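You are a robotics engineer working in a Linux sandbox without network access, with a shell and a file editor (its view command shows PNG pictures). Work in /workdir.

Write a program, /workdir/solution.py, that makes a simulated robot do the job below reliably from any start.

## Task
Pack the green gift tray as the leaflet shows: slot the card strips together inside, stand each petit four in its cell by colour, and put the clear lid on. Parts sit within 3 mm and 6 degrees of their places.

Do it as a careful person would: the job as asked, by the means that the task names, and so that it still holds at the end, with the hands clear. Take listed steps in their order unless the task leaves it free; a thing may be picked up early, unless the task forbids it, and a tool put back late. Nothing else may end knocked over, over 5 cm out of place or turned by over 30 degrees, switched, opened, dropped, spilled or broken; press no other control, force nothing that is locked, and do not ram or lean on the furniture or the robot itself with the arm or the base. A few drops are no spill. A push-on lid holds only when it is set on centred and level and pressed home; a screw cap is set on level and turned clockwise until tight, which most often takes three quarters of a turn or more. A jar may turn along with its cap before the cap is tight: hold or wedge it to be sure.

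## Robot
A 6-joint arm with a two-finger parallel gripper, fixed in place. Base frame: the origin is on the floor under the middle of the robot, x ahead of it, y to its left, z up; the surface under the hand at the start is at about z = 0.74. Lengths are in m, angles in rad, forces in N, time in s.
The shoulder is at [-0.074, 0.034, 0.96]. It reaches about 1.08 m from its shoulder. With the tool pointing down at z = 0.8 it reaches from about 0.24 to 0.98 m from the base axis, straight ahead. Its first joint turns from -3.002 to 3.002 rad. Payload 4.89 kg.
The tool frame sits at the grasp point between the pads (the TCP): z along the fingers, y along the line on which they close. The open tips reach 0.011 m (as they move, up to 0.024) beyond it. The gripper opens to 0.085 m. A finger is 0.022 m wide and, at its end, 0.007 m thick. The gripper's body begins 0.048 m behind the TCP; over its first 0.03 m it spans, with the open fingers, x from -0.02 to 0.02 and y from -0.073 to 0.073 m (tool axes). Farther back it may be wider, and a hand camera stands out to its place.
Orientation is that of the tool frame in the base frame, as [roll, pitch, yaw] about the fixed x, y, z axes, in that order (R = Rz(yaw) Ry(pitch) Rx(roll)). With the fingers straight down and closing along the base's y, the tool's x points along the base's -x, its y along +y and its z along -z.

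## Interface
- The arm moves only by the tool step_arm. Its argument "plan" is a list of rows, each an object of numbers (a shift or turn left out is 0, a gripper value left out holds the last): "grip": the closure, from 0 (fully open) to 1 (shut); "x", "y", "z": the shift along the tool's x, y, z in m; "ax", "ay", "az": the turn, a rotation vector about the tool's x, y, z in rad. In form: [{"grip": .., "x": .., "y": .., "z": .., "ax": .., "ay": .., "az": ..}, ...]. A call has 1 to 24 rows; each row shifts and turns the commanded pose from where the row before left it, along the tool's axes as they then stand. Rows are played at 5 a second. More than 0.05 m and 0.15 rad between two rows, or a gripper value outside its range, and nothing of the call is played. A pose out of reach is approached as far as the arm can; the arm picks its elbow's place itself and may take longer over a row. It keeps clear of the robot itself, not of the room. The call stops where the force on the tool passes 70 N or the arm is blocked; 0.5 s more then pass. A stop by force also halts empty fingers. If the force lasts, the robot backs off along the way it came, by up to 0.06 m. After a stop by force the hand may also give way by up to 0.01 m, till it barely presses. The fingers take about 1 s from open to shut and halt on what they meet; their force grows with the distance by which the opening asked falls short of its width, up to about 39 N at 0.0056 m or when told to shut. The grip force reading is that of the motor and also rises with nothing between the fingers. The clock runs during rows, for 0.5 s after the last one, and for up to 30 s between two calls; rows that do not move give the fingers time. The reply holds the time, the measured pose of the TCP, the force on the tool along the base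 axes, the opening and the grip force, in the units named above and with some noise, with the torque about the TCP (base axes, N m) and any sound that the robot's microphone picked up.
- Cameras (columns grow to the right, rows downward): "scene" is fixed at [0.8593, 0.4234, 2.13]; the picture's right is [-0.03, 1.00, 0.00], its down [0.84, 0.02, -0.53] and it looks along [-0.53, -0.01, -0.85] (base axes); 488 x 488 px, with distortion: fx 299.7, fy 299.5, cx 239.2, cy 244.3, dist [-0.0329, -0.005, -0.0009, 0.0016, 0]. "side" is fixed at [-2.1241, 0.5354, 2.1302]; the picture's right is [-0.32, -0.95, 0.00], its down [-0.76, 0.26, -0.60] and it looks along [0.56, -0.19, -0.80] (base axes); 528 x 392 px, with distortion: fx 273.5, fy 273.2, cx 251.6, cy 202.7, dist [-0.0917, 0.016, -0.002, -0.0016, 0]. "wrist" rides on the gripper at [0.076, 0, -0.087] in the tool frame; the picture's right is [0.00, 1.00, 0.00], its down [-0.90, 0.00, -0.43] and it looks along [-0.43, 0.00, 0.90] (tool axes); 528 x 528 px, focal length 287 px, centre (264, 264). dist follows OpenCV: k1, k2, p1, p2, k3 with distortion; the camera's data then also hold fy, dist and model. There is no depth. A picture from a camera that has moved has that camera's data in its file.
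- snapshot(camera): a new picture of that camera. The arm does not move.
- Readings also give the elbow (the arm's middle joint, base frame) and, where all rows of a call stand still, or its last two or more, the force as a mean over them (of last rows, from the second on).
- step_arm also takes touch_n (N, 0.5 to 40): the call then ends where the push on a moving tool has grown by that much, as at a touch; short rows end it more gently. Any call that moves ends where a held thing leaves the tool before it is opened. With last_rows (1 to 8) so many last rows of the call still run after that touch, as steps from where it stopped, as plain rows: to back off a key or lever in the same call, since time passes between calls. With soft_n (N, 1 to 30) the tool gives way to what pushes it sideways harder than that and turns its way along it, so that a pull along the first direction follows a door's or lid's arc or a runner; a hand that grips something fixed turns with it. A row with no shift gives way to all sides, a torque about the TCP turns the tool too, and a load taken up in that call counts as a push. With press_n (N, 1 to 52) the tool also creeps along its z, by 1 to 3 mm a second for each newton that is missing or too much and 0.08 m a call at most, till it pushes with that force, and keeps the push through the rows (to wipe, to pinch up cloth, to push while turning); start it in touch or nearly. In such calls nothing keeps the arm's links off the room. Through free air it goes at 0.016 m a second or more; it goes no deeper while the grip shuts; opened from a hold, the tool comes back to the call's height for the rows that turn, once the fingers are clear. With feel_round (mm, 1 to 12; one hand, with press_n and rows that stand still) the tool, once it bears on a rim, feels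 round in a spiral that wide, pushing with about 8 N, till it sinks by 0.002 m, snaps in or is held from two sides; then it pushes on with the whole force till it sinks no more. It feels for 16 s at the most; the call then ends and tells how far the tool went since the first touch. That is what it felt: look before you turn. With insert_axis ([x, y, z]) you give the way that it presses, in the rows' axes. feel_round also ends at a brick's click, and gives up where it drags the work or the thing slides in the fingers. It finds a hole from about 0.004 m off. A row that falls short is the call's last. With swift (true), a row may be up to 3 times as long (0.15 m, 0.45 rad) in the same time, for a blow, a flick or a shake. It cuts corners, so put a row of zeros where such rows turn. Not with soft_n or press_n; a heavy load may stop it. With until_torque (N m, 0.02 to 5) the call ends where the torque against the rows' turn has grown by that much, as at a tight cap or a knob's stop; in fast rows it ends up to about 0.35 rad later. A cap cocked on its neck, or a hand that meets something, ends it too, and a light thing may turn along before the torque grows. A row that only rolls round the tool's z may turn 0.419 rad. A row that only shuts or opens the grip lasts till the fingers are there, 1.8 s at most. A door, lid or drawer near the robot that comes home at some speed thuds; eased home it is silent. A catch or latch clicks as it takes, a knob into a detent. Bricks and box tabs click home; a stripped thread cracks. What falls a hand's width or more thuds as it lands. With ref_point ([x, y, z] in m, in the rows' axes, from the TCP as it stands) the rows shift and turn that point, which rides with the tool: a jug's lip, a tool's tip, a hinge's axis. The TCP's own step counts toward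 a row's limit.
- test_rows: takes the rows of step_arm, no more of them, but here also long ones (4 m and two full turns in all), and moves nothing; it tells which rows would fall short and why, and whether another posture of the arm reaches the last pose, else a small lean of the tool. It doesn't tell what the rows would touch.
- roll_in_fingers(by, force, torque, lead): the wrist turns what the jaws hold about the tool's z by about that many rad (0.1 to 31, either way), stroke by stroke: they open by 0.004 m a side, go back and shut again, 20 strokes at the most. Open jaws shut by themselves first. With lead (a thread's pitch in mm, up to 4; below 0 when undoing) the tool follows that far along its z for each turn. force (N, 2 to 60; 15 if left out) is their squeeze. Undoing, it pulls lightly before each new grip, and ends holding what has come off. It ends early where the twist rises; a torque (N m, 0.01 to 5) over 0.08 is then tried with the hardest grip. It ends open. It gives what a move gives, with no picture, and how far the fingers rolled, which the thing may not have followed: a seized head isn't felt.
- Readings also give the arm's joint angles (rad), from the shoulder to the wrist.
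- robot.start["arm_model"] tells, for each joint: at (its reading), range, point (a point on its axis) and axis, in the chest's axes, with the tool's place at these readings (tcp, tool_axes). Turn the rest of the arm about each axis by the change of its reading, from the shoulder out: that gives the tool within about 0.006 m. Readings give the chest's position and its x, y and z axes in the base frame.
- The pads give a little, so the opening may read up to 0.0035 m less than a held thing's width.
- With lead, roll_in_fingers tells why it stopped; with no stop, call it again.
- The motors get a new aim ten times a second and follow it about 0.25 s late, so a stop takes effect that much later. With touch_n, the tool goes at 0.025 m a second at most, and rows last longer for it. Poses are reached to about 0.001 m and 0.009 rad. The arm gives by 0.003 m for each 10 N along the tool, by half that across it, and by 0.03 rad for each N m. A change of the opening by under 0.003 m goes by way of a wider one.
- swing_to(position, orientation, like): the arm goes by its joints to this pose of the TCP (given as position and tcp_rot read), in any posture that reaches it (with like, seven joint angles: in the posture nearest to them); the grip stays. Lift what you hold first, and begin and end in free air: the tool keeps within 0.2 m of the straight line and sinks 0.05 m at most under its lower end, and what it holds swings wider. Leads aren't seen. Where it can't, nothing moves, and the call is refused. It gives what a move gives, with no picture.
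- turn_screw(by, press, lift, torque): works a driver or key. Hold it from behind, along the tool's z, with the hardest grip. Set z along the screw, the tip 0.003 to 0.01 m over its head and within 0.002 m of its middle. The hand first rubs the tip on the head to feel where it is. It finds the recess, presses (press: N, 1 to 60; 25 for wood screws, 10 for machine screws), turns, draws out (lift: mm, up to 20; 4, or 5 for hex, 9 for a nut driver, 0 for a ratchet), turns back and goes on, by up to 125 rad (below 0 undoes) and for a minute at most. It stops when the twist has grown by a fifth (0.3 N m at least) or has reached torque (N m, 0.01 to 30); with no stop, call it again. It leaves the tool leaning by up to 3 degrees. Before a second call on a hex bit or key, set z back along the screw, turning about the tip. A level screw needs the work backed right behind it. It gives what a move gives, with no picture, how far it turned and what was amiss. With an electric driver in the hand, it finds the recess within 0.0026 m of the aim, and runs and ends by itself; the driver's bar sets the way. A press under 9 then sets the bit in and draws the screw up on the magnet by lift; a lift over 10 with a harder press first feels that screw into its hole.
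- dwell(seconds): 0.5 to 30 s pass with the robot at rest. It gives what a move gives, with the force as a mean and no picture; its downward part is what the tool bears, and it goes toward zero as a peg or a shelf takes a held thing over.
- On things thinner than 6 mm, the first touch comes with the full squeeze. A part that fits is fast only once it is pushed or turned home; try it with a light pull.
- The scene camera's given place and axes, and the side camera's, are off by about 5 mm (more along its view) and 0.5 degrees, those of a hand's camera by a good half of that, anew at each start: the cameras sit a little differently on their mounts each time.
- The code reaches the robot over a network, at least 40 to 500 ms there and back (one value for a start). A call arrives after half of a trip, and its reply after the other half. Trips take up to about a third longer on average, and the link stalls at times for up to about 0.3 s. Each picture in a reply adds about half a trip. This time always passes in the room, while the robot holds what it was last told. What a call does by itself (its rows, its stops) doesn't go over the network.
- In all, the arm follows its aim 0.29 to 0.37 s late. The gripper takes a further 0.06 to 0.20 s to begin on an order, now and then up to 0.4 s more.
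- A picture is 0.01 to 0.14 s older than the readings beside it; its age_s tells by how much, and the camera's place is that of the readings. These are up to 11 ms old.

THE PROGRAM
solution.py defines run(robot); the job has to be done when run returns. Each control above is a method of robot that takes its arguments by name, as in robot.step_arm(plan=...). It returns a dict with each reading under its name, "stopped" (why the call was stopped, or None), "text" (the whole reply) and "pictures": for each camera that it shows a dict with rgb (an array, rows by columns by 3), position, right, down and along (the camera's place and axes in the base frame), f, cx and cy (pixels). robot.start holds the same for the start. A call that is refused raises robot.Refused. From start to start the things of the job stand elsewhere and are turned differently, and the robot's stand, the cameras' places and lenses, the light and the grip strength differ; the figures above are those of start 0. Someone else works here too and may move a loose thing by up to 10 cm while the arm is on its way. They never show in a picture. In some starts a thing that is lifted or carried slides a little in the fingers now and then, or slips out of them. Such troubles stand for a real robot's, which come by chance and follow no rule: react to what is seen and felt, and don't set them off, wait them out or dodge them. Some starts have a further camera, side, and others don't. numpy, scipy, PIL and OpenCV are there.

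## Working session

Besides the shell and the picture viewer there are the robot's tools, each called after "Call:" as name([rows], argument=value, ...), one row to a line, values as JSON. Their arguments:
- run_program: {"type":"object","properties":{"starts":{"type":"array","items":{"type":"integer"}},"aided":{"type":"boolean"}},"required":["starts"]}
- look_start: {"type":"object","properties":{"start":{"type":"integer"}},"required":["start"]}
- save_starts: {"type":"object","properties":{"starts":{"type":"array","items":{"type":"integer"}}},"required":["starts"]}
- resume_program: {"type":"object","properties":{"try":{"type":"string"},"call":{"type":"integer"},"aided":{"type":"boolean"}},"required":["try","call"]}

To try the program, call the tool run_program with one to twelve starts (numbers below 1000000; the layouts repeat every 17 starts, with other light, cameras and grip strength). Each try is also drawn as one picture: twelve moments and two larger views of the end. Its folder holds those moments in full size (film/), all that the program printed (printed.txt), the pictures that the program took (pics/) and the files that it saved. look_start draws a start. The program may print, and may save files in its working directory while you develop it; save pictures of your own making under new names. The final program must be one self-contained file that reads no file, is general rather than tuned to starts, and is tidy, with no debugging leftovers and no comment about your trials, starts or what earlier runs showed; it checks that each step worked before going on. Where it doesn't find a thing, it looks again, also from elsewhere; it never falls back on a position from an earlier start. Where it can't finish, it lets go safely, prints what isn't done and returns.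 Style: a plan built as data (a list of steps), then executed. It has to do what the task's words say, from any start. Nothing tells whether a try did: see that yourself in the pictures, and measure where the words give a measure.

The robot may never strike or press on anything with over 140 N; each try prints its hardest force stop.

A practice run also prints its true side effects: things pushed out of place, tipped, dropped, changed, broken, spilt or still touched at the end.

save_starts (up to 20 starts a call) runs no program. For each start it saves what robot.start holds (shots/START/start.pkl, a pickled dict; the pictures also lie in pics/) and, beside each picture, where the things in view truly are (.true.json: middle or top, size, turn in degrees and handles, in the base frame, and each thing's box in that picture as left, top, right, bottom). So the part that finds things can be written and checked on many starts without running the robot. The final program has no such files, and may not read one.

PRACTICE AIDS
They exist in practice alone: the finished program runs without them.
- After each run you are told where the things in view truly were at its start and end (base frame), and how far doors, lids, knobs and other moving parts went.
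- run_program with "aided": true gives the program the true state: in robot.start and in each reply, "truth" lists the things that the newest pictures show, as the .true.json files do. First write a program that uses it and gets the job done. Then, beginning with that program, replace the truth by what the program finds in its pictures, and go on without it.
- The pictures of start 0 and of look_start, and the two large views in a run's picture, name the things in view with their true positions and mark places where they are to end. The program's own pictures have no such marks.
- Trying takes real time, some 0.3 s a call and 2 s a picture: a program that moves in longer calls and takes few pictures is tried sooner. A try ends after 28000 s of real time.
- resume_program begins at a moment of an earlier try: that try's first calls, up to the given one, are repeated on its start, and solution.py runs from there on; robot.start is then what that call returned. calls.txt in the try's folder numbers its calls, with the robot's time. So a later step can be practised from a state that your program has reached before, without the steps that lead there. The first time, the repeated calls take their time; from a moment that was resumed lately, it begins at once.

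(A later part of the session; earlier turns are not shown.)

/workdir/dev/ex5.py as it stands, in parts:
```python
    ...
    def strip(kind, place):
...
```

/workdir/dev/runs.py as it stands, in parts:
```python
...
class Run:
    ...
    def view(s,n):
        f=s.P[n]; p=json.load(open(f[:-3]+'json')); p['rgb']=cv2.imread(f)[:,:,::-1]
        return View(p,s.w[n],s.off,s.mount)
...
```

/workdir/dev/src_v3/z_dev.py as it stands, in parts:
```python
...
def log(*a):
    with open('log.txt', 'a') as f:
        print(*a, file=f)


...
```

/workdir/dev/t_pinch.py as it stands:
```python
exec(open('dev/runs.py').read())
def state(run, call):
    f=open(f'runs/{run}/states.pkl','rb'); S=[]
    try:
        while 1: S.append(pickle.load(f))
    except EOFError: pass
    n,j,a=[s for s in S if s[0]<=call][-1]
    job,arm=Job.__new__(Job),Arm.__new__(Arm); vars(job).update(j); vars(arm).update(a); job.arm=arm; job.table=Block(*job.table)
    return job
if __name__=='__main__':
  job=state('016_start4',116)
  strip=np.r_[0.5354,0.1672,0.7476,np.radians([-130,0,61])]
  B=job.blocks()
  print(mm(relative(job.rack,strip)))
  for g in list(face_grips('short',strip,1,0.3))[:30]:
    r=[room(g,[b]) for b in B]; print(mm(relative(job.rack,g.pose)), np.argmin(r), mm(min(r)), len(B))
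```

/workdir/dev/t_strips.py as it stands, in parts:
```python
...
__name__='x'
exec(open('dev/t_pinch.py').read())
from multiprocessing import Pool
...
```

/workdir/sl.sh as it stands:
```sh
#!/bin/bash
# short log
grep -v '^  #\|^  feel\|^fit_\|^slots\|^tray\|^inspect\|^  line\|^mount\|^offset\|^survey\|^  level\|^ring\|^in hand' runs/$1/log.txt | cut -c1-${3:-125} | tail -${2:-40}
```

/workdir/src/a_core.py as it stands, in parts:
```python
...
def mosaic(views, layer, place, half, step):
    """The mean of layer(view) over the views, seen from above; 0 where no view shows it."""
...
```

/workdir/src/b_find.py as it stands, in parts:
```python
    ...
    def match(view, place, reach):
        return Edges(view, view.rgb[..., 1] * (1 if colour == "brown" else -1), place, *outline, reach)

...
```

Call:
run_program(starts=[7,8,10,11,12,13], aided=true)

```text
start 7: the program ran to its end; ended at 676 s after 263 calls; force stops 0; side effects: none; picture: runs/028_start7/film.png
truly, at the start (base frame, m): green gift tray middle [0.466, 0.397, 0.752], turned -44.0 degrees; long card strip middle [0.698, 0.1, 0.759], turned 43.0 degrees; short card strip middle [0.562, 0.143, 0.759], turned 43.0 degrees; short card strip middle [0.589, 0.114, 0.759], turned 43.0 degrees; short card strip middle [0.616, 0.085, 0.759], turned 43.0 degrees; short card strip middle [0.664, 0.239, 0.759], turned 43.0 degrees; short card strip middle [0.691, 0.21, 0.759], turned 43.0 degrees; brown chocolate petit four middle [0.012, 0.636, 0.757], turned -90.0 degrees; pink raspberry petit four middle [0.089, 0.472, 0.757], turned -139.0 degrees; green pistachio petit four middle [0.133, 0.419, 0.757], turned 58.0 degrees; brown chocolate petit four middle [0.144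, 0.591, 0.761], turned -111.0 degrees; pink raspberry petit four middle [0.192, 0.549, 0.761], turned 0.0 degrees; green pistachio petit four middle [0.222, 0.468, 0.761], turned 47.0 degrees; green pistachio petit four middle [0.286, 0.541, 0.761], turned -45.0 degrees; pink raspberry petit four middle [0.244, 0.583, 0.761], turned -45.0 degrees; brown chocolate petit four middle [0.202, 0.626, 0.761], turned -45.0 degrees
truly, at the end (base frame, m): green gift tray middle [0.466, 0.398, 0.752], turned -44.0 degrees; long card strip middle [0.466, 0.398, 0.757], turned -44.0 degrees; short card strip middle [0.398, 0.465, 0.757], turned 46.0 degrees; short card strip middle [0.432, 0.432, 0.757], turned 46.0 degrees; short card strip middle [0.6, -0.004, 0.755], turned 51.0 degrees; short card strip middle [0.664, 0.239, 0.759], turned 43.0 degrees; short card strip middle [0.691, 0.21, 0.759], turned 43.0 degrees; brown chocolate petit four middle [0.012, 0.636, 0.757], turned -90.0 degrees; pink raspberry petit four middle [0.089, 0.472, 0.757], turned -139.0 degrees; green pistachio petit four middle [0.133, 0.419, 0.757], turned 58.0 degrees; brown chocolate petit four middle [0.144, 0.591, 0.761], turned -111.0 degrees; pink raspberry petit four middle [0.192, 0.549, 0.761], turned 0.0 degrees; green pistachio petit four middle [0.222, 0.468, 0.761], turned 47.0 degrees; green pistachio petit four middle [0.286, 0.541, 0.761], turned -45.0 degrees; pink raspberry petit four middle [0.244, 0.583, 0.761], turned -45.0 degrees; brown chocolate petit four middle [0.202, 0.626, 0.761], turned -45.0 degrees
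Not done: slot in the short strip at 0 mm; slot in the short strip at 48 mm; slot in the short strip at 96 mm;
tries {'slot in the long strip at 0 mm': 2, 'slot in the short strip at -96 mm': 2, 'slot in the short strip at -48 mm': 2, 'slot in the short strip at 0 mm': 4}

start 8: the program ran to its end; ended at 850 s after 374 calls; force stops 0; side effects: none; picture: runs/028_start8/film.png
truly, at the start (base frame, m): green gift tray middle [0.488, 0.473, 0.752], turned -44.0 degrees; long card strip middle [0.677, 0.162, 0.759], turned 34.0 degrees; short card strip middle [0.55, 0.227, 0.759], turned 34.0 degrees; short card strip middle [0.572, 0.194, 0.759], turned 34.0 degrees; short card strip middle [0.594, 0.161, 0.759], turned 34.0 degrees; short card strip middle [0.666, 0.305, 0.759], turned 34.0 degrees; short card strip middle [0.688, 0.272, 0.759], turned 34.0 degrees; brown chocolate petit four middle [0.038, 0.607, 0.757], turned 174.0 degrees; pink raspberry petit four middle [0.092, 0.502, 0.757], turned -38.0 degrees; green pistachio petit four middle [0.177, 0.535, 0.761], turned 75.0 degrees; brown chocolate petit four middle [0.069, 0.727, 0.757], turned -40.0 degrees; pink raspberry petit four middle [0.122, 0.624, 0.761], turned -79.0 degrees; green pistachio petit four middle [0.244, 0.569, 0.761], turned -45.0 degrees; green pistachio petit four middle [0.286, 0.612, 0.761], turned -45.0 degrees; pink raspberry petit four middle [0.244, 0.654, 0.761], turned -45.0 degrees; brown chocolate petit four middle [0.127, 0.802, 0.757], turned -160.0 degrees
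truly, at the end (base frame, m): green gift tray middle [0.502, 0.469, 0.752], turned -45.0 degrees; long card strip middle [0.503, 0.469, 0.757], turned 135.0 degrees; short card strip middle [0.435, 0.536, 0.757], turned 47.0 degrees; short card strip middle [0.47, 0.503, 0.757], turned 45.0 degrees; short card strip middle [0.504, 0.469, 0.757], turned 45.0 degrees; short card strip middle [0.537, 0.435, 0.757], turned 44.0 degrees; short card strip middle [0.625, 0.354, 0.741], turned 43.0 degrees; brown chocolate petit four middle [0.038, 0.607, 0.757], turned 174.0 degrees; pink raspberry petit four middle [0.092, 0.502, 0.757], turned -38.0 degrees; green pistachio petit four middle [0.177, 0.535, 0.761], turned 75.0 degrees; brown chocolate petit four middle [0.069, 0.727, 0.757], turned -40.0 degrees; pink raspberry petit four middle [0.122, 0.624, 0.761], turned -79.0 degrees; green pistachio petit four middle [0.244, 0.569, 0.761], turned -45.0 degrees; green pistachio petit four middle [0.286, 0.612, 0.761], turned -45.0 degrees; pink raspberry petit four middle [0.244, 0.654, 0.761], turned -45.0 degrees; brown chocolate petit four middle [0.127, 0.802, 0.757], turned -160.0 degrees
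Not done: slot in the short strip at 96 mm; stand a brown petit four at (-24, 24) mm; stand a brown petit four
tries {'slot in the long strip at 0 mm': 3, 'slot in the short strip at -96 mm': 2, 'slot in the short strip at -48 mm': 2, 'slot in the short strip at 0 mm': 2, 'slot in the short strip at 48 mm': 2, 'slot in the short strip at 96 mm': 4}

start 10: the program ran to its end; ended at 668 s after 295 calls; force stops 0; side effects: none; picture: runs/028_start10/film.png
truly, at the start (base frame, m): green gift tray middle [0.335, 0.556, 0.752], turned -55.0 degrees; long card strip middle [0.522, 0.251, 0.759], turned 40.0 degrees; short card strip middle [0.388, 0.302, 0.759], turned 40.0 degrees; short card strip middle [0.414, 0.271, 0.759], turned 40.0 degrees; short card strip middle [0.44, 0.24, 0.759], turned 40.0 degrees; short card strip middle [0.496, 0.392, 0.759], turned 40.0 degrees; short card strip middle [0.521, 0.361, 0.759], turned 40.0 degrees; brown chocolate petit four middle [-0.025, 0.682, 0.761], turned -45.0 degrees; pink raspberry petit four middle [0.004, 0.552, 0.757], turned 7.0 degrees; green pistachio petit four middle [0.054, 0.524, 0.757], turned -128.0 degrees; brown chocolate petit four middle [0.018, 0.725, 0.761], turned -45.0 degrees; pink raspberry petit four middle [0.06, 0.682, 0.761], turned -45.0 degrees; green pistachio petit four middle [0.103, 0.64, 0.761], turned -45.0 degrees; green pistachio petit four middle [0.145, 0.682, 0.761], turned -45.0 degrees; pink raspberry petit four middle [0.103, 0.725, 0.761], turned -45.0 degrees; brown chocolate petit four middle [-0.032, 0.963, 0.757], turned -146.0 degrees
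truly, at the end (base frame, m): green gift tray middle [0.348, 0.562, 0.752], turned -54.0 degrees; long card strip middle [0.348, 0.562, 0.757], turned -54.0 degrees; short card strip middle [0.32, 0.601, 0.757], turned 36.0 degrees; short card strip middle [0.291, 0.639, 0.757], turned 36.0 degrees; short card strip middle [0.348, 0.562, 0.757], turned 36.0 degrees; short card strip middle [0.403, 0.484, 0.757], turned 35.0 degrees; short card strip middle [0.375, 0.523, 0.757], turned 35.0 degrees; brown chocolate petit four middle [-0.025, 0.682, 0.761], turned -45.0 degrees; pink raspberry petit four middle [0.004, 0.552, 0.757], turned 7.0 degrees; green pistachio petit four middle [0.054, 0.524, 0.757], turned -128.0 degrees; brown chocolate petit four middle [0.018, 0.725, 0.761], turned -45.0 degrees; pink raspberry petit four middle [0.06, 0.682, 0.761], turned -45.0 degrees; green pistachio petit four middle [0.103, 0.64, 0.761], turned -45.0 degrees; green pistachio petit four middle [0.145, 0.682, 0.761], turned -45.0 degrees; pink raspberry petit four middle [0.103, 0.725, 0.761], turned -45.0 degrees; brown chocolate petit four middle [-0.032, 0.963, 0.757], turned -146.0 degrees
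tries {'slot in the long strip at 0 mm': 2, 'slot in the short strip at -96 mm': 2, 'slot in the short strip at -48 mm': 2, 'slot in the short strip at 0 mm': 2, 'slot in the short strip at 48 mm': 2, 'slot in the short strip at 96 mm': 2}

start 11: the program ran to its end; ended at 531 s after 211 calls; force stops 0; side effects: none; picture: runs/028_start11/film.png
truly, at the start (base frame, m): green gift tray middle [0.383, 0.599, 0.752], turned -45.0 degrees; long card strip middle [0.59, 0.302, 0.759], turned 57.0 degrees; short card strip middle [0.448, 0.312, 0.759], turned 57.0 degrees; short card strip middle [0.481, 0.29, 0.759], turned 57.0 degrees; short card strip middle [0.514, 0.268, 0.759], turned 57.0 degrees; short card strip middle [0.524, 0.429, 0.759], turned 57.0 degrees; short card strip middle [0.558, 0.407, 0.759], turned 57.0 degrees; brown chocolate petit four middle [-0.004, 0.714, 0.761], turned 57.0 degrees; pink raspberry petit four middle [0.029, 0.613, 0.757], turned -156.0 degrees; green pistachio petit four middle [0.055, 0.553, 0.757], turned 165.0 degrees; brown chocolate petit four middle [0.053, 0.76, 0.761], turned -45.0 degrees; pink raspberry petit four middle [0.082, 0.71, 0.761], turned -59.0 degrees; green pistachio petit four middle [0.148, 0.664, 0.761], turned -60.0 degrees; green pistachio petit four middle [0.18, 0.718, 0.761], turned -45.0 degrees; pink raspberry petit four middle [0.138, 0.76, 0.761], turned -45.0 degrees; brown chocolate petit four middle [0.019, 0.928, 0.757], turned -7.0 degrees
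truly, at the end (base frame, m): green gift tray middle [0.383, 0.602, 0.752], turned -46.0 degrees; long card strip middle [0.383, 0.602, 0.757], turned 134.0 degrees; short card strip middle [0.317, 0.671, 0.757], turned 44.0 degrees; short card strip middle [0.541, 0.201, 0.755], turned -126.0 degrees; short card strip middle [0.512, 0.27, 0.759], turned 56.0 degrees; short card strip middle [0.523, 0.431, 0.759], turned 56.0 degrees; short card strip middle [0.556, 0.408, 0.759], turned 56.0 degrees; brown chocolate petit four middle [-0.004, 0.714, 0.761], turned 57.0 degrees; pink raspberry petit four middle [0.029, 0.613, 0.757], turned -156.0 degrees; green pistachio petit four middle [0.055, 0.553, 0.757], turned 165.0 degrees; brown chocolate petit four middle [0.053, 0.76, 0.761], turned -45.0 degrees; pink raspberry petit four middle [0.082, 0.71, 0.761], turned -59.0 degrees; green pistachio petit four middle [0.148, 0.664, 0.761], turned -60.0 degrees; green pistachio petit four middle [0.18, 0.718, 0.761], turned -45.0 degrees; pink raspberry petit four middle [0.138, 0.76, 0.761], turned -45.0 degrees; brown chocolate petit four middle [0.019, 0.928, 0.757], turned -7.0 degrees
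Not done: slot in the short strip at -48 mm; slot in the short strip at 0 mm; slot in the short strip at 48 mm
tries {'slot in the long strip at 0 mm': 2, 'slot in the short strip at -96 mm': 2, 'slot in the short strip at -48 mm': 4}

start 12: the program ran to its end; ended at 378 s after 144 calls; force stops 0; side effects: none; picture: runs/028_start12/film.png
truly, at the start (base frame, m): green gift tray middle [0.343, 0.482, 0.752], turned -42.0 degrees; long card strip middle [0.559, 0.211, 0.759], turned 47.0 degrees; short card strip middle [0.419, 0.245, 0.759], turned 47.0 degrees; short card strip middle [0.449, 0.218, 0.759], turned 47.0 degrees; short card strip middle [0.515, 0.348, 0.759], turned 47.0 degrees; short card strip middle [0.544, 0.32, 0.759], turned 47.0 degrees; brown chocolate petit four middle [-0.056, 0.714, 0.757], turned -77.0 degrees; pink raspberry petit four middle [0.012, 0.528, 0.757], turned 87.0 degrees; green pistachio petit four middle [0.073, 0.556, 0.761], turned 125.0 degrees; brown chocolate petit four middle [0.053, 0.689, 0.761], turned -45.0 degrees; pink raspberry petit four middle [0.095, 0.647, 0.761], turned -45.0 degrees; green pistachio petit four middle [0.138, 0.605, 0.761], turned -45.0 degrees; green pistachio petit four middle [0.18, 0.647, 0.761], turned -45.0 degrees; pink raspberry petit four middle [0.138, 0.689, 0.761], turned -45.0 degrees; brown chocolate petit four middle [0.089, 0.876, 0.757], turned 58.0 degrees; green pistachio petit four middle [0.223, 0.689, 0.761], turned -45.0 degrees
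truly, at the end (base frame, m): green gift tray middle [0.339, 0.493, 0.752], turned -42.0 degrees; long card strip middle [0.339, 0.492, 0.757], turned -42.0 degrees; short card strip middle [0.403, 0.328, 0.744], turned 43.0 degrees; short card strip middle [0.448, 0.218, 0.759], turned 47.0 degrees; short card strip middle [0.478, 0.191, 0.759], turned 47.0 degrees; short card strip middle [0.515, 0.348, 0.759], turned 47.0 degrees; short card strip middle [0.544, 0.321, 0.759], turned 47.0 degrees; brown chocolate petit four middle [-0.056, 0.714, 0.757], turned -77.0 degrees; pink raspberry petit four middle [0.012, 0.528, 0.757], turned 87.0 degrees; green pistachio petit four middle [0.073, 0.556, 0.761], turned 125.0 degrees; brown chocolate petit four middle [0.053, 0.689, 0.761], turned -45.0 degrees; pink raspberry petit four middle [0.095, 0.647, 0.761], turned -45.0 degrees; green pistachio petit four middle [0.138, 0.605, 0.761], turned -45.0 degrees; green pistachio petit four middle [0.18, 0.647, 0.761], turned -45.0 degrees; pink raspberry petit four middle [0.138, 0.689, 0.761], turned -45.0 degrees; brown chocolate petit four middle [0.089, 0.876, 0.757], turned 58.0 degrees
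Not done: slot in the short strip at -96 mm; slot in the short strip at -48 mm; slot in the short strip at 0 m
tries {'slot in the long strip at 0 mm': 2, 'slot in the short strip at -96 mm': 4}

start 13: the program ran to its end; ended at 501 s after 182 calls; force stops 0; side effects: none; picture: runs/028_start13/film.png
truly, at the start (base frame, m): green gift tray middle [0.464, 0.498, 0.752], turned 134.0 degrees; long card strip middle [0.696, 0.215, 0.759], turned 51.0 degrees; short card strip middle [0.555, 0.24, 0.759], turned 51.0 degrees; short card strip middle [0.586, 0.214, 0.759], turned 51.0 degrees; short card strip middle [0.617, 0.189, 0.759], turned 51.0 degrees; short card strip middle [0.643, 0.348, 0.759], turned 51.0 degrees; short card strip middle [0.674, 0.323, 0.759], turned 51.0 degrees; brown chocolate petit four middle [0.088, 0.605, 0.757], turned 126.0 degrees; pink raspberry petit four middle [0.173, 0.595, 0.761], turned 148.0 degrees; green pistachio petit four middle [0.237, 0.562, 0.761], turned -45.0 degrees; brown chocolate petit four middle [0.126, 0.832, 0.757], turned 158.0 degrees; pink raspberry petit four middle [0.237, 0.647, 0.761], turned -45.0 degrees; green pistachio petit four middle [0.279, 0.605, 0.761], turned -45.0 degrees; green pistachio petit four middle [0.322, 0.647, 0.761], turned -45.0 degrees; pink raspberry petit four middle [0.279, 0.689, 0.761], turned -45.0 degrees; brown chocolate petit four middle [0.237, 0.732, 0.761], turned -45.0 degrees
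truly, at the end (base frame, m): green gift tray middle [0.465, 0.497, 0.752], turned 134.0 degrees; long card strip middle [0.737, 0.172, 0.741], turned -119.0 degrees; short card strip middle [0.555, 0.24, 0.759], turned 51.0 degrees; short card strip middle [0.586, 0.214, 0.759], turned 51.0 degrees; short card strip middle [0.617, 0.189, 0.759], turned 51.0 degrees; short card strip middle [0.644, 0.347, 0.759], turned 51.0 degrees; short card strip middle [0.674, 0.323, 0.759], turned 51.0 degrees; brown chocolate petit four middle [0.088, 0.605, 0.757], turned 126.0 degrees; pink raspberry petit four middle [0.173, 0.595, 0.761], turned 148.0 degrees; green pistachio petit four middle [0.237, 0.562, 0.761], turned -45.0 degrees; brown chocolate petit four middle [0.126, 0.832, 0.757], turned 158.0 degrees; pink raspberry petit four middle [0.237, 0.647, 0.761], turned -45.0 degrees; green pistachio petit four middle [0.279, 0.605, 0.761], turned -45.0 degrees; green pistachio petit four middle [0.322, 0.647, 0.761], turned -45.0 degrees; pink raspberry petit four middle [0.279, 0.689, 0.761], turned -45.0 degrees; brown chocolate petit four middle [0.237, 0.732, 0.761], turned -45.0 degrees
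Not done: slot in the long strip at 0 mm; slot in the short strip at -96 mm; slot in the short strip at -48 mm
tries {'slot in the long strip at 0 mm': 4}
```

```bash
cd /workdir; for s in 7 8 11 12 13; do echo "=== $s"; ./sl.sh 028_start$s 30 105 | grep -v '^====\|^rack'; done
```

```text
=== 7
short_of 0.3
take short [635.6, 104.1, 780.5, 753.3, 0.0, 0.0] 0.014 left 0.0
CHAOS drop short row 7 of 17
TROUBLE stopped: the held thing left the tool
fit 3 short [575.0, 219.7, 740.4] [44.0, 0.0, -92.0] up [-0.69, 0.72, -0.04] 0.20619359987466687
fit 3 short [574.7, 219.5, 740.7] [44.0, -1.0, -94.0] up [-0.69, 0.72, -0.06] 0.2142105427931517
fit 3 short [566.8, 228.0, 740.2] [-136.0, 1.0, 90.0] up [-0.69, 0.72, 0.01] 0.2042542014852061
take short [598.4, 258.5, 764.3, 767.4, -130.6, -0.0] 0.036 left 3.1
TROUBLE stopped in row 16: the arm was blocked; the commanded pose is now the measured one
set_down -8.1
fit 3 short [748.8, 44.0, 740.0] [41.0, -1.0, -85.0] up [-0.66, 0.75, 0.09] 0.1933460888295194
fit 3 short [748.3, 43.6, 740.2] [42.0, -0.0, -88.0] up [-0.66, 0.75, 0.04] 0.21175580376757308
take short [781.3, 72.8, 764.2, 724.5, -127.2, 0.0] 0.036 left 2.7
TROUBLE stopped in row 15: the arm was blocked; the commanded pose is now the measured one
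set_down -8.2
fit 3 short [747.7, 43.0, 740.2] [42.0, 0.0, -86.0] up [-0.66, 0.75, 0.06] 0.19656633714740665
fit 3 short [748.0, 43.0, 740.1] [41.0, -0.0, -89.0] up [-0.66, 0.75, 0.02] 0.21201343964835498
take short [754.1, 48.4, 763.7, 723.4, -121.2, 0.0] 0.036 left 3.3
TROUBLE stopped in row 16: the arm was blocked; the commanded pose is now the measured one
=== 8
fit 3 short [526.2, 439.6, 757.0] [44.0, -1.0, 1.0] up [-0.0, -0.03, 1.0] 0.08531583670865862
take short [512.9, 426.6, 780.6, 774.5, -21.3, 0.0] 0.014 left 0.0
set_down 0.6
short_of 0.0
take short [710.5, 287.3, 780.5, 592.1, 0.0, 0.0] 0.014 left 0.0
CHAOS drop short row 7 of 12
TROUBLE stopped: the held thing left the tool
fit 3 short [610.6, 366.5, 741.7] [-135.0, -1.0, 89.0] up [-0.71, 0.7, 0.02] 0.14401776978263928
fit 3 short [611.3, 366.6, 744.4] [-135.0, -0.0, 77.0] up [-0.69, 0.69, 0.22] 0.17314834952160427
take short [591.9, 346.9, 768.3, 792.1, -111.5, -0.0] 0.036 left 2.5
TROUBLE the fingers did not get the short one
fit 3 short [625.3, 354.0, 742.7] [44.0, 1.0, -89.0] up [-0.7, 0.72, 0.01] 0.17323817407261877
fit 3 short [625.2, 353.9, 743.9] [44.0, 0.0, -78.0] up [-0.68, 0.7, 0.21] 0.20630917979004582
take short [631.2, 359.8, 767.5, 769.6, -111.7, 0.0] 0.03 left 23.8
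TROUBLE the fingers met something on the way down
fit 3 short [624.8, 354.2, 742.8] [-136.0, 0.0, 89.0] up [-0.69, 0.72, 0.03] 0.1780836875390932
fit 3 short [624.8, 354.1, 743.6] [-136.0, -1.0, 78.0] up [-0.67, 0.71, 0.21] 0.21027642161890606
take short [630.9, 359.9, 767.1, 761.4, -110.2, 0.0] 0.03 left 23.7
TROUBLE the fingers met something on the way down
=== 11
fit 3 short [315.4, 666.4, 757.0] [45.0, -1.0, 2.0] up [0.01, -0.04, 1.0] 0.09530468520109721
fit 3 short [313.3, 666.2, 757.2] [45.0, -0.0, 7.0] up [0.09, -0.1, 0.99] 0.08258731567199147
take short [300.4, 653.4, 781.1, 782.0, -6.8, 0.0] 0.014 left 0.0
set_down 0.5
short_of 0.2
take short [493.6, 313.9, 780.5, 982.3, 0.0, 0.0] 0.014 left 0.0
CHAOS drop short row 3 of 19
TROUBLE stopped: the held thing left the tool
fit 3 short [489.9, 287.3, 758.1] [56.0, 2.0, 75.0] up [0.81, -0.54, 0.25] 0.18468955551221833
fit 3 short [490.7, 286.4, 755.1] [56.0, 1.0, 89.0] up [0.83, -0.56, 0.02] 0.20287495999933278
fit 3 short [479.3, 295.2, 756.9] [-123.0, -1.0, -84.0] up [0.83, -0.55, 0.11] 0.1912813733365751
take short [474.9, 288.6, 780.6, -2153.9, -132.3, 0.0] 0.036 left 0.4
TROUBLE stopped in row 9: the arm was blocked (forearm on something outside); the commanded pose is now t
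set_down -4.4
TROUBLE the held thing has slipped out
fit 3 short [656.8, 252.7, 741.1] [-120.0, 0.0, 90.0] up [-0.86, 0.51, 0.01] 0.21178445412806357
fit 3 short [656.8, 253.1, 740.6] [-121.0, -1.0, 90.0] up [-0.86, 0.51, -0.0] 0.2167977240753286
take short [642.8, 229.5, 764.5, 1034.7, -107.6, 0.0] 0.036 left 2.8
TROUBLE stopped in row 11: the arm was blocked (forearm on something outside); the commanded pose is now 
=== 12
take long [527.5, 177.9, 780.5, 821.8, 0.0, 0.0] 0.014 left 0.0
short_of -0.1
take short [437.6, 265.1, 780.5, 824.3, 0.0, 0.0] 0.014 left 0.0
CHAOS drop short row 5 of 18
TROUBLE stopped: the held thing left the tool
fit 3 short [406.5, 317.5, 743.0] [39.0, 0.0, -86.0] up [-0.63, 0.77, 0.08] 0.18802389187684512
fit 3 short [406.7, 317.8, 743.0] [-141.0, -0.0, 81.0] up [-0.62, 0.77, 0.16] 0.20476949552062904
take short [413.1, 323.0, 766.6, 684.0, -119.3, 0.0] 0.033 left 0.0
TROUBLE the fingers did not get the short one
fit 3 short [410.6, 315.6, 743.7] [37.0, -0.0, -88.0] up [-0.6, 0.8, 0.03] 0.19421744204040503
fit 3 short [410.4, 315.5, 742.9] [36.0, -1.0, -80.0] up [-0.59, 0.79, 0.17] 0.20755907541063276
fit 3 short [403.0, 328.3, 743.1] [43.0, -0.0, -80.0] up [-0.67, 0.72, 0.18] 0.19556932508731464
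take short [435.6, 358.2, 766.8, 743.0, -120.9, 0.0] 0.036 left 23.3
TROUBLE the fingers met something on the way down
fit 3 short [403.2, 328.2, 743.6] [-138.0, -1.0, 87.0] up [-0.67, 0.74, 0.05] 0.1937396248201365
fit 3 short [403.5, 328.2, 743.4] [-138.0, 1.0, 80.0] up [-0.66, 0.73, 0.18] 0.19958244247413037
take short [436.2, 357.6, 767.6, 731.3, -132.5, 0.0] 0.036 left 23.9
TROUBLE the fingers met something on the way down
=== 13
fit 3 long [597.2, 394.5, 769.2] [1.0, -0.0, 77.0] up [0.01, -0.98, 0.22] 0.17851398553666245
take long [597.3, 378.2, 786.8, 10.9, -5.5, 747.9] 0.014 left 3.3
TROUBLE the fingers met something on the way down
fit 3 long [599.1, 396.0, 764.6] [2.0, 4.0, 82.0] up [0.04, -0.99, 0.13] 0.18330264700210538
fit 3 long [597.7, 395.8, 764.1] [2.0, 3.0, 91.0] up [0.03, -1.0, -0.02] 0.18742721581554866
take long [574.2, 395.2, 788.9, -3113.7, -171.4, 0.0] 0.036 left 0.0
set_down 0.6
fit 3 long [689.5, 150.5, 740.7] [51.0, -0.0, -89.0] up [-0.78, 0.63, 0.01] 0.20129723710873773
take long [611.6, 54.3, 764.3, 890.5, -119.6, -0.0] 0.036 left 2.8
set_down -2.5
fit 3 long [680.9, 155.6, 749.9] [-129.0, 0.0, 54.0] up [-0.63, 0.51, 0.59] 0.15057534874919346
take long [601.6, 71.2, 772.4, 886.8, -0.5, -345.7] 0.014 left 0.0
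set_down -2.5
short_of 17.9
set_down 0.0
short_of 17.2
set_down 18.0
short_of 16.7
TROUBLE the strip does not go in
set_down -2.7
fit 3 long [743.3, 168.7, 742.0] [51.0, 1.0, -92.0] up [-0.77, 0.63, -0.04] 0.20625279317076237
fit 3 long [742.8, 167.8, 741.8] [-129.0, -0.0, 93.0] up [-0.77, 0.63, -0.05] 0.20436636272820408
take long [748.0, 174.2, 765.4, 883.4, -119.4, 0.0] 0.036 left 1.7
TROUBLE stopped in row 4: the held thing left the tool; the commanded pose is now the measured one
```

```bash
cd /workdir && grep -B3 -m2 'blocked' runs/028_start7/log.txt | cut -c1-260; grep -B2 -m2 'blocked' runs/028_start11/log.txt | cut -c1-260; python3 - <<'E'
import pickle,glob
d=pickle.load(open('runs/028_start7/start.pkl','rb')); 
import numpy as np
m=d['arm_model']
for k,v in m.items(): print(k,np.round(np.array(v,float),3).tolist() if not isinstance(v,(str,dict)) else v)
print(sorted(glob.glob('runs/028_start7/film/*')))
E
```

```text
  #200 t496.5 n3  [599.4, 257.0, 764.3] [3.141, 0.131, -2.374] F [0.1, -0.1, 2.4] T [-0.03, 0.04, -0.01] w 0.0355 0.0 mean force: [0.22, -0.02, 2.61]
  #201 t498.6 n3  [599.2, 257.0, 765.0] [3.141, 0.131, -2.374] F [-0.8, -0.4, 5.2] T [-0.05, 0.06, -0.03] w 0.0257 23.6 mean force: [-0.34, -0.11, 4.84]
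  #202 t500.9 n7  [598.8, 256.9, 782.7] [3.141, 0.131, -2.374] F [0.1, -0.4, -0.1] T [0.0, -0.01, 0.0] w 0.0257 23.8 mean force: [-0.05, 0.02, 0.16]
  #203 t504.9 n18  [655.4, 4.3, 839.6] [2.391, 0.087, -2.469] F [-0.5, 0.3, 0.3] T [-0.01, 0.01, 0.01] w 0.0257 23.4 the wrist leant on something, up to 52 N stops so far: 1 stopped in row 16: the arm was blocked; the commanded pose is now the measured one
TROUBLE stopped in row 16: the arm was blocked; the commanded pose is now the measured one
  #179 t439.0 n7  [473.9, 288.2, 796.4] [3.141, 0.126, 0.986] F [-0.6, 0.2, -0.2] T [-0.03, -0.01, -0.03] w 0.0255 28.7 mean force: [0.15, 0.01, -0.01]
  #180 t444.6 n24  [529.1, 207.6, 850.0] [2.613, 0.1, 3.124] F [-0.5, -0.4, -0.9] T [0.02, 0.0, 0.0] w 0.0255 28.9 
  #181 t447.9 n14  [531.8, 188.8, 849.8] [2.435, 0.084, -2.444] F [0.4, 0.6, 0.6] T [0.03, 0.02, 0.05] w 0.0255 28.4 the forearm leant on something, up to 39 N stops so far: 1 stopped in row 9: the arm was blocked (forearm on something outside); the commanded 
TROUBLE stopped in row 9: the arm was blocked (forearm on something outside); the commanded pose is now the measured one
at [1.128, 0.25, 0.0, 1.467, 1.717, 1.571, 1.128]
range [[-2.967, 2.967], [-1.658, 1.955], [0.0, 0.0], [0.035, 2.862], [-1.152, 4.765], [-2.967, 2.967], [-3.054, 3.054]]
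point [[0.06, 0.0, 0.0], [-0.065, 0.059, 0.0], [-0.065, 0.059, 0.0], [0.099, 0.098, 0.412], [0.265, 0.448, 0.355], [0.15, 0.503, 0.355], [0.193, 0.593, 0.255]]
axis [[0.0, 0.0, 1.0], [-0.903, 0.429, 0.0], [0.0, 0.0, 0.0], [-0.903, 0.429, 0.0], [0.903, -0.429, 0.0], [-0.429, -0.903, 0.0], [0.0, 0.0, -1.0]]
slides [0.0, 0.0, 0.0, 0.0, 0.0, 0.0, 0.0]
tcp [0.193, 0.593, 0.113]
tool_axes [[-1.0, 0.0, 0.0], [0.0, 1.0, 0.0], [0.0, 0.0, -1.0]]
['runs/028_start7/film/00_0s.png', 'runs/028_start7/film/01_28s.png', 'runs/028_start7/film/02_53s.png', 'runs/028_start7/film/03_91s.png', 'runs/028_start7/film/04_128s.png', 'runs/028_start7/film/05_160s.png', 'runs/028_start7/film/06_202s.png', 'runs/028_start7/film/07_252s.png', 'runs/028_start7/film/08_318s.png', 'runs/028_start7/film/09_438s.png', 'runs/028_start7/film/10_548s.png', 'runs/028_start7/film/11_676s.png']
```

View /workdir/runs/028_start11/film.png

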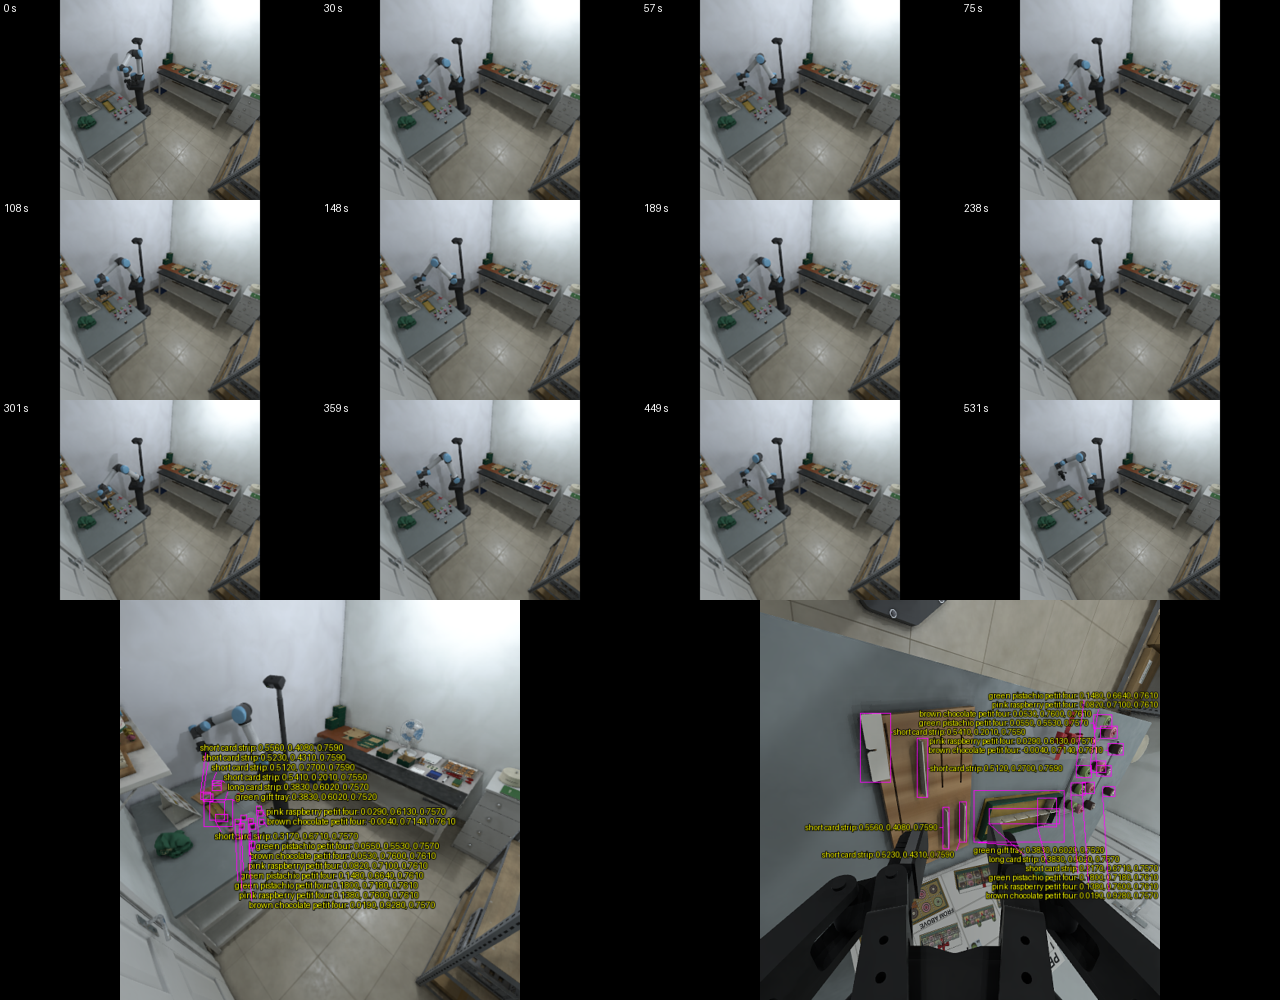

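```bash
cd /workdir && cat > dev/t_wall.py <<'E'
__name__='x'
exec(open('dev/t_pinch.py').read())
ims=[]
for run in ('028_start7','028_start8','028_start10','028_start11','028_start12','028_start13','025_start5','025_start6'):
    R=Run(run); job=state(run,40); calls=sorted(R.P)[:3]; V=[R.view(c) for c in calls]
    im=np.dstack([mosaic(V[1:],lambda v:v.rgb[...,k].copy(),job.rack,(0.3,0.45),0.002) for k in (2,1,0)]).astype(np.uint8).copy()
    for y in (-0.2,-0.3,-0.4): cv2.line(im,(0,int(225+y/0.002)),(40,int(225+y/0.002)),(0,0,255),1)
    cv2.putText(im,run[4:],(100,440),0,0.5,(0,255,255),1); ims.append(im)
cv2.imwrite('v/a.png',np.vstack([np.hstack(ims[:4]),np.hstack(ims[4:])]))
E
python3 dev/t_wall.py
```

```text
(no output)
```

View /workdir/v/a.png

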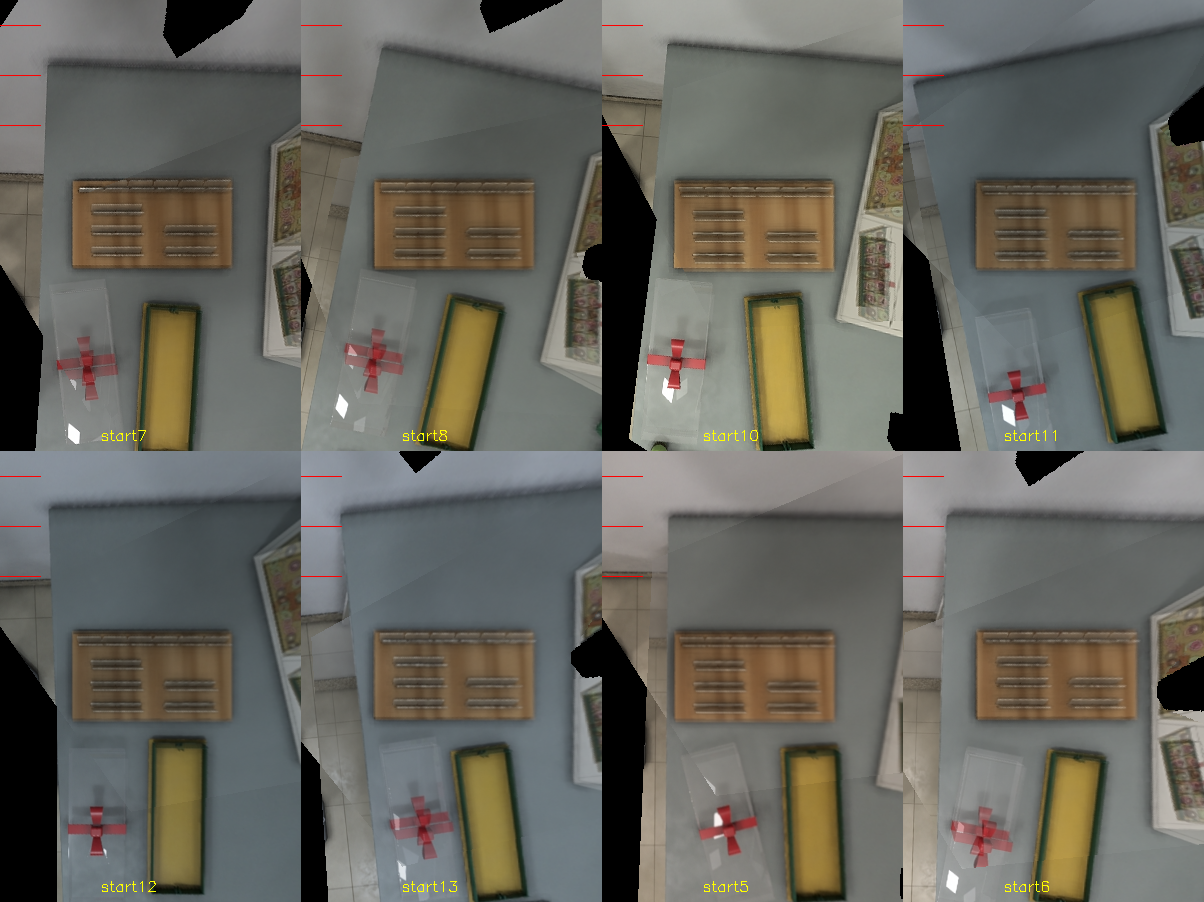

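```bash
cd /workdir && python3 - <<'E'
import re
for run,pat in (('028_start8','^fit 3 short \[(611|625.2)'),('028_start12','^fit 3 short \[(406.7|403.0)'),('028_start13','^(short_of 17|short_of 16|fit 3 long \[680)')):
    n=0
    for l in open(f'runs/{run}/log.txt'):
        m=re.match(r'  #(\d+) pic',l)
        if m: n=int(m.group(1))
        if re.match(pat,l): print(run,n,l[:40].strip())
E
sed -n "$(grep -n 'take long \[601.6' runs/028_start13/log.txt | cut -d: -f1),+42p" runs/028_start13/log.txt | cut -c1-150
```

```text
028_start8 326 fit 3 short [611.3, 366.6, 744.4] [-135.
028_start8 349 fit 3 short [625.2, 353.9, 743.9] [44.0,
028_start12 83 fit 3 short [406.7, 317.8, 743.0] [-141.
028_start12 119 fit 3 short [403.0, 328.3, 743.1] [43.0,
028_start13 110 fit 3 long [680.9, 155.6, 749.9] [-129.0
028_start13 123 short_of 17.9
028_start13 135 short_of 17.2
028_start13 147 short_of 16.7
take long [601.6, 71.2, 772.4, 886.8, -0.5, -345.7] 0.014 left 0.0
  #115 t321.9 n3  [600.6, 71.2, 776.1] [-2.782, 0.007, -2.264] F [2.4, -3.1, 8.4] T [-0.18, -0.19, 0.01] w 0.0035 28.9 mean force: [1.67, -1.94, 4.75]
  #116 t324.2 n7  [599.5, 72.2, 792.9] [-2.794, 0.005, -2.262] F [-0.3, 0.3, 0.1] T [0.0, 0.01, 0.03] w 0.0021 26.5 mean force: [0.03, 0.13, 0.1]
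  #117 t327.2 n11  [676.0, 81.7, 804.0] [3.141, 0.005, -2.262] F [0.5, -0.6, -0.4] T [-0.01, 0.04, -0.02] w 0.0021 26.7 mean force: [0.66, 0.19, -0.44
  #118 t330.9 n17 {'touch_n': 2} [675.6, 81.3, 780.8] [3.141, 0.005, -2.262] F [-0.1, 0.1, -0.8] T [0.01, -0.01, -0.01] w 0.0021 26.8 stopped in row 1
set_down -2.5
  #119 t333.0 n3  [675.6, 81.4, 780.7] [3.141, 0.007, -2.262] F [0.0, 0.4, 0.4] T [0.01, 0.0, 0.01] w 0.0062 0.1 mean force: [0.13, -0.07, -0.15]
  #120 t336.9 n15  [720.3, 136.2, 774.6] [3.141, 0.007, -2.262] F [-0.6, -0.1, 0.8] T [0.0, 0.0, -0.02] w 0.0062 0.0 mean force: [-0.18, 0.0, 0.34]
  #121 t339.0 n3  [720.3, 136.2, 774.6] [-3.142, 0.005, -2.262] F [-0.1, 0.6, -0.2] T [-0.01, -0.04, -0.02] w 0.002 27.0 mean force: [0.12, -0.17, -0.
  #122 t344.9 n24  [431.9, 532.0, 853.5] [3.14, 0.002, 2.325] F [0.0, -0.1, 0.7] T [0.01, 0.04, -0.03] w 0.002 27.4 mean force: [-0.39, 0.49, -0.07]
  #123 pic
fit_tray 0.83 24 91
tray [0.8, -1.2, -2.1]
fit_end 18.0 -1.7
  #124 t346.9 n4  [432.9, 531.0, 820.0] [3.14, -0.022, 2.323] F [-0.7, 0.3, 0.3] T [-0.01, 0.02, -0.01] w 0.002 27.0 mean force: [0.32, 0.24, -0.54]
  #125 t350.0 n11 {'touch_n': 5} [432.4, 531.9, 799.4] [3.14, -0.022, 2.323] F [0.8, 0.5, 0.7] T [-0.01, 0.02, 0.02] w 0.002 26.8 
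  #126 t351.5 n3 {'touch_n': 5} [435.2, 529.0, 799.2] [3.14, -0.022, 2.323] F [-0.4, 0.3, -0.3] T [0.02, 0.02, -0.01] w 0.002 27.0 
  #127 t353.1 n3 {'touch_n': 5} [435.2, 529.5, 796.6] [-3.141, -0.009, 2.325] F [0.0, 0.4, 1.0] T [0.07, 0.07, 0.0] w 0.002 26.6 stopped in row 3: the
short_of 17.9
  #128 t358.8 n24  [720.1, 137.3, 796.1] [-3.131, 0.009, -2.26] F [0.2, -0.1, -0.1] T [0.0, -0.02, 0.01] w 0.002 27.0 
  #129 t359.9 n1  [720.1, 137.2, 796.2] [-3.14, 0.009, -2.26] F [-0.5, -0.5, -0.1] T [-0.01, -0.01, 0.0] w 0.002 26.8 mean force: [0.0, 0.37, -0.25]
  #130 t363.4 n17 {'touch_n': 2} [721.0, 136.7, 774.6] [-3.138, 0.012, -2.26] F [0.8, 0.5, 0.5] T [0.08, -0.03, -0.02] w 0.002 26.9 stopped in row 14:
set_down 0.0
  #131 t365.5 n3  [720.9, 136.8, 774.5] [-3.14, 0.012, -2.26] F [-0.2, -0.3, 0.4] T [-0.02, 0.01, -0.01] w 0.0065 0.1 mean force: [-0.13, 0.08, 0.19]
  #132 t367.0 n3  [720.2, 136.3, 774.7] [-3.14, 0.003, -2.26] F [0.1, 0.1, 0.3] T [-0.04, 0.0, -0.01] w 0.0065 0.0 mean force: [-0.37, 0.01, -0.05]
  #133 t368.9 n3  [720.2, 136.3, 774.7] [-3.14, 0.003, -2.26] F [-1.0, 1.0, -0.2] T [-0.04, 0.04, 0.03] w 0.0021 27.0 mean force: [0.14, -0.02, 0.02]
  #134 t374.5 n24  [431.3, 532.7, 851.0] [3.142, 0.003, 2.328] F [0.1, -0.1, 0.0] T [-0.04, 0.02, 0.01] w 0.0021 26.9 mean force: [-0.55, 0.17, -0.22]
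  #135 pic
fit_tray 0.82 24 87
tray [-0.1, 0.4, -0.6]
fit_end 18.5 -1.9
  #136 t376.7 n4  [431.9, 532.4, 817.4] [3.14, -0.024, 2.326] F [0.3, 0.7, 0.3] T [0.03, 0.0, 0.01] w 0.0021 26.7 mean force: [0.06, 0.22, -0.26]
  #137 t379.8 n11 {'touch_n': 5} [433.0, 532.1, 797.7] [3.14, -0.024, 2.326] F [-0.8, -0.3, -0.1] T [-0.01, -0.02, 0.01] w 0.0021 27.0 
  #138 t381.2 n3 {'touch_n': 5} [435.4, 529.0, 798.0] [3.14, -0.024, 2.326] F [0.0, 0.0, 0.5] T [0.02, -0.02, -0.01] w 0.0021 27.0 
  #139 t382.8 n3 {'touch_n': 5} [435.5, 529.1, 795.6] [3.142, -0.009, 2.327] F [-0.1, -0.3, -0.9] T [0.01, 0.0, 0.03] w 0.0021 26.8 stopped in row 3: 
short_of 17.2
  #140 t388.5 n24  [720.6, 136.2, 796.3] [-3.136, 0.0, -2.262] F [-0.4, 0.6, -0.3] T [0.0, 0.01, 0.02] w 0.0021 27.0 
  #141 t389.5 n1  [720.6, 136.2, 796.4] [-3.136, 0.0, -2.262] F [0.1, -0.3, 0.2] T [0.0, -0.01, -0.01] w 0.0021 27.3 mean force: [-0.04, -0.28, 0.04]
  #142 t391.2 n17 {'touch_n': 2} [720.7, 136.5, 792.7] [-3.136, 0.007, -2.262] F [0.8, -1.1, 0.6] T [0.05, -0.02, 0.0] w 0.0021 26.6 stopped in row 5:
set_down 18.0
  #143 t392.7 n3  [720.7, 136.6, 792.7] [-3.136, 0.007, -2.262] F [-0.9, 0.3, -0.3] T [-0.02, 0.0, 0.01] w 0.007 0.0 mean force: [-0.17, -0.06, 0.25]
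  #144 t394.8 n6  [720.1, 135.7, 774.3] [-3.136, 0.007, -2.262] F [0.4, 0.2, 0.4] T [0.01, -0.01, 0.02] w 0.007 0.0 mean force: [0.0, -0.21, -0.08]
  #145 t396.6 n3  [720.2, 135.8, 774.4] [-3.138, -0.002, -2.262] F [0.9, -0.6, -0.2] T [0.04, -0.04, -0.02] w 0.0021 26.9 mean force: [-0.12, -0.01, 0<stdin>:2: SyntaxWarning: invalid escape sequence '\['
<stdin>:2: SyntaxWarning: invalid escape sequence '\['
<stdin>:2: SyntaxWarning: invalid escape sequence '\['
```

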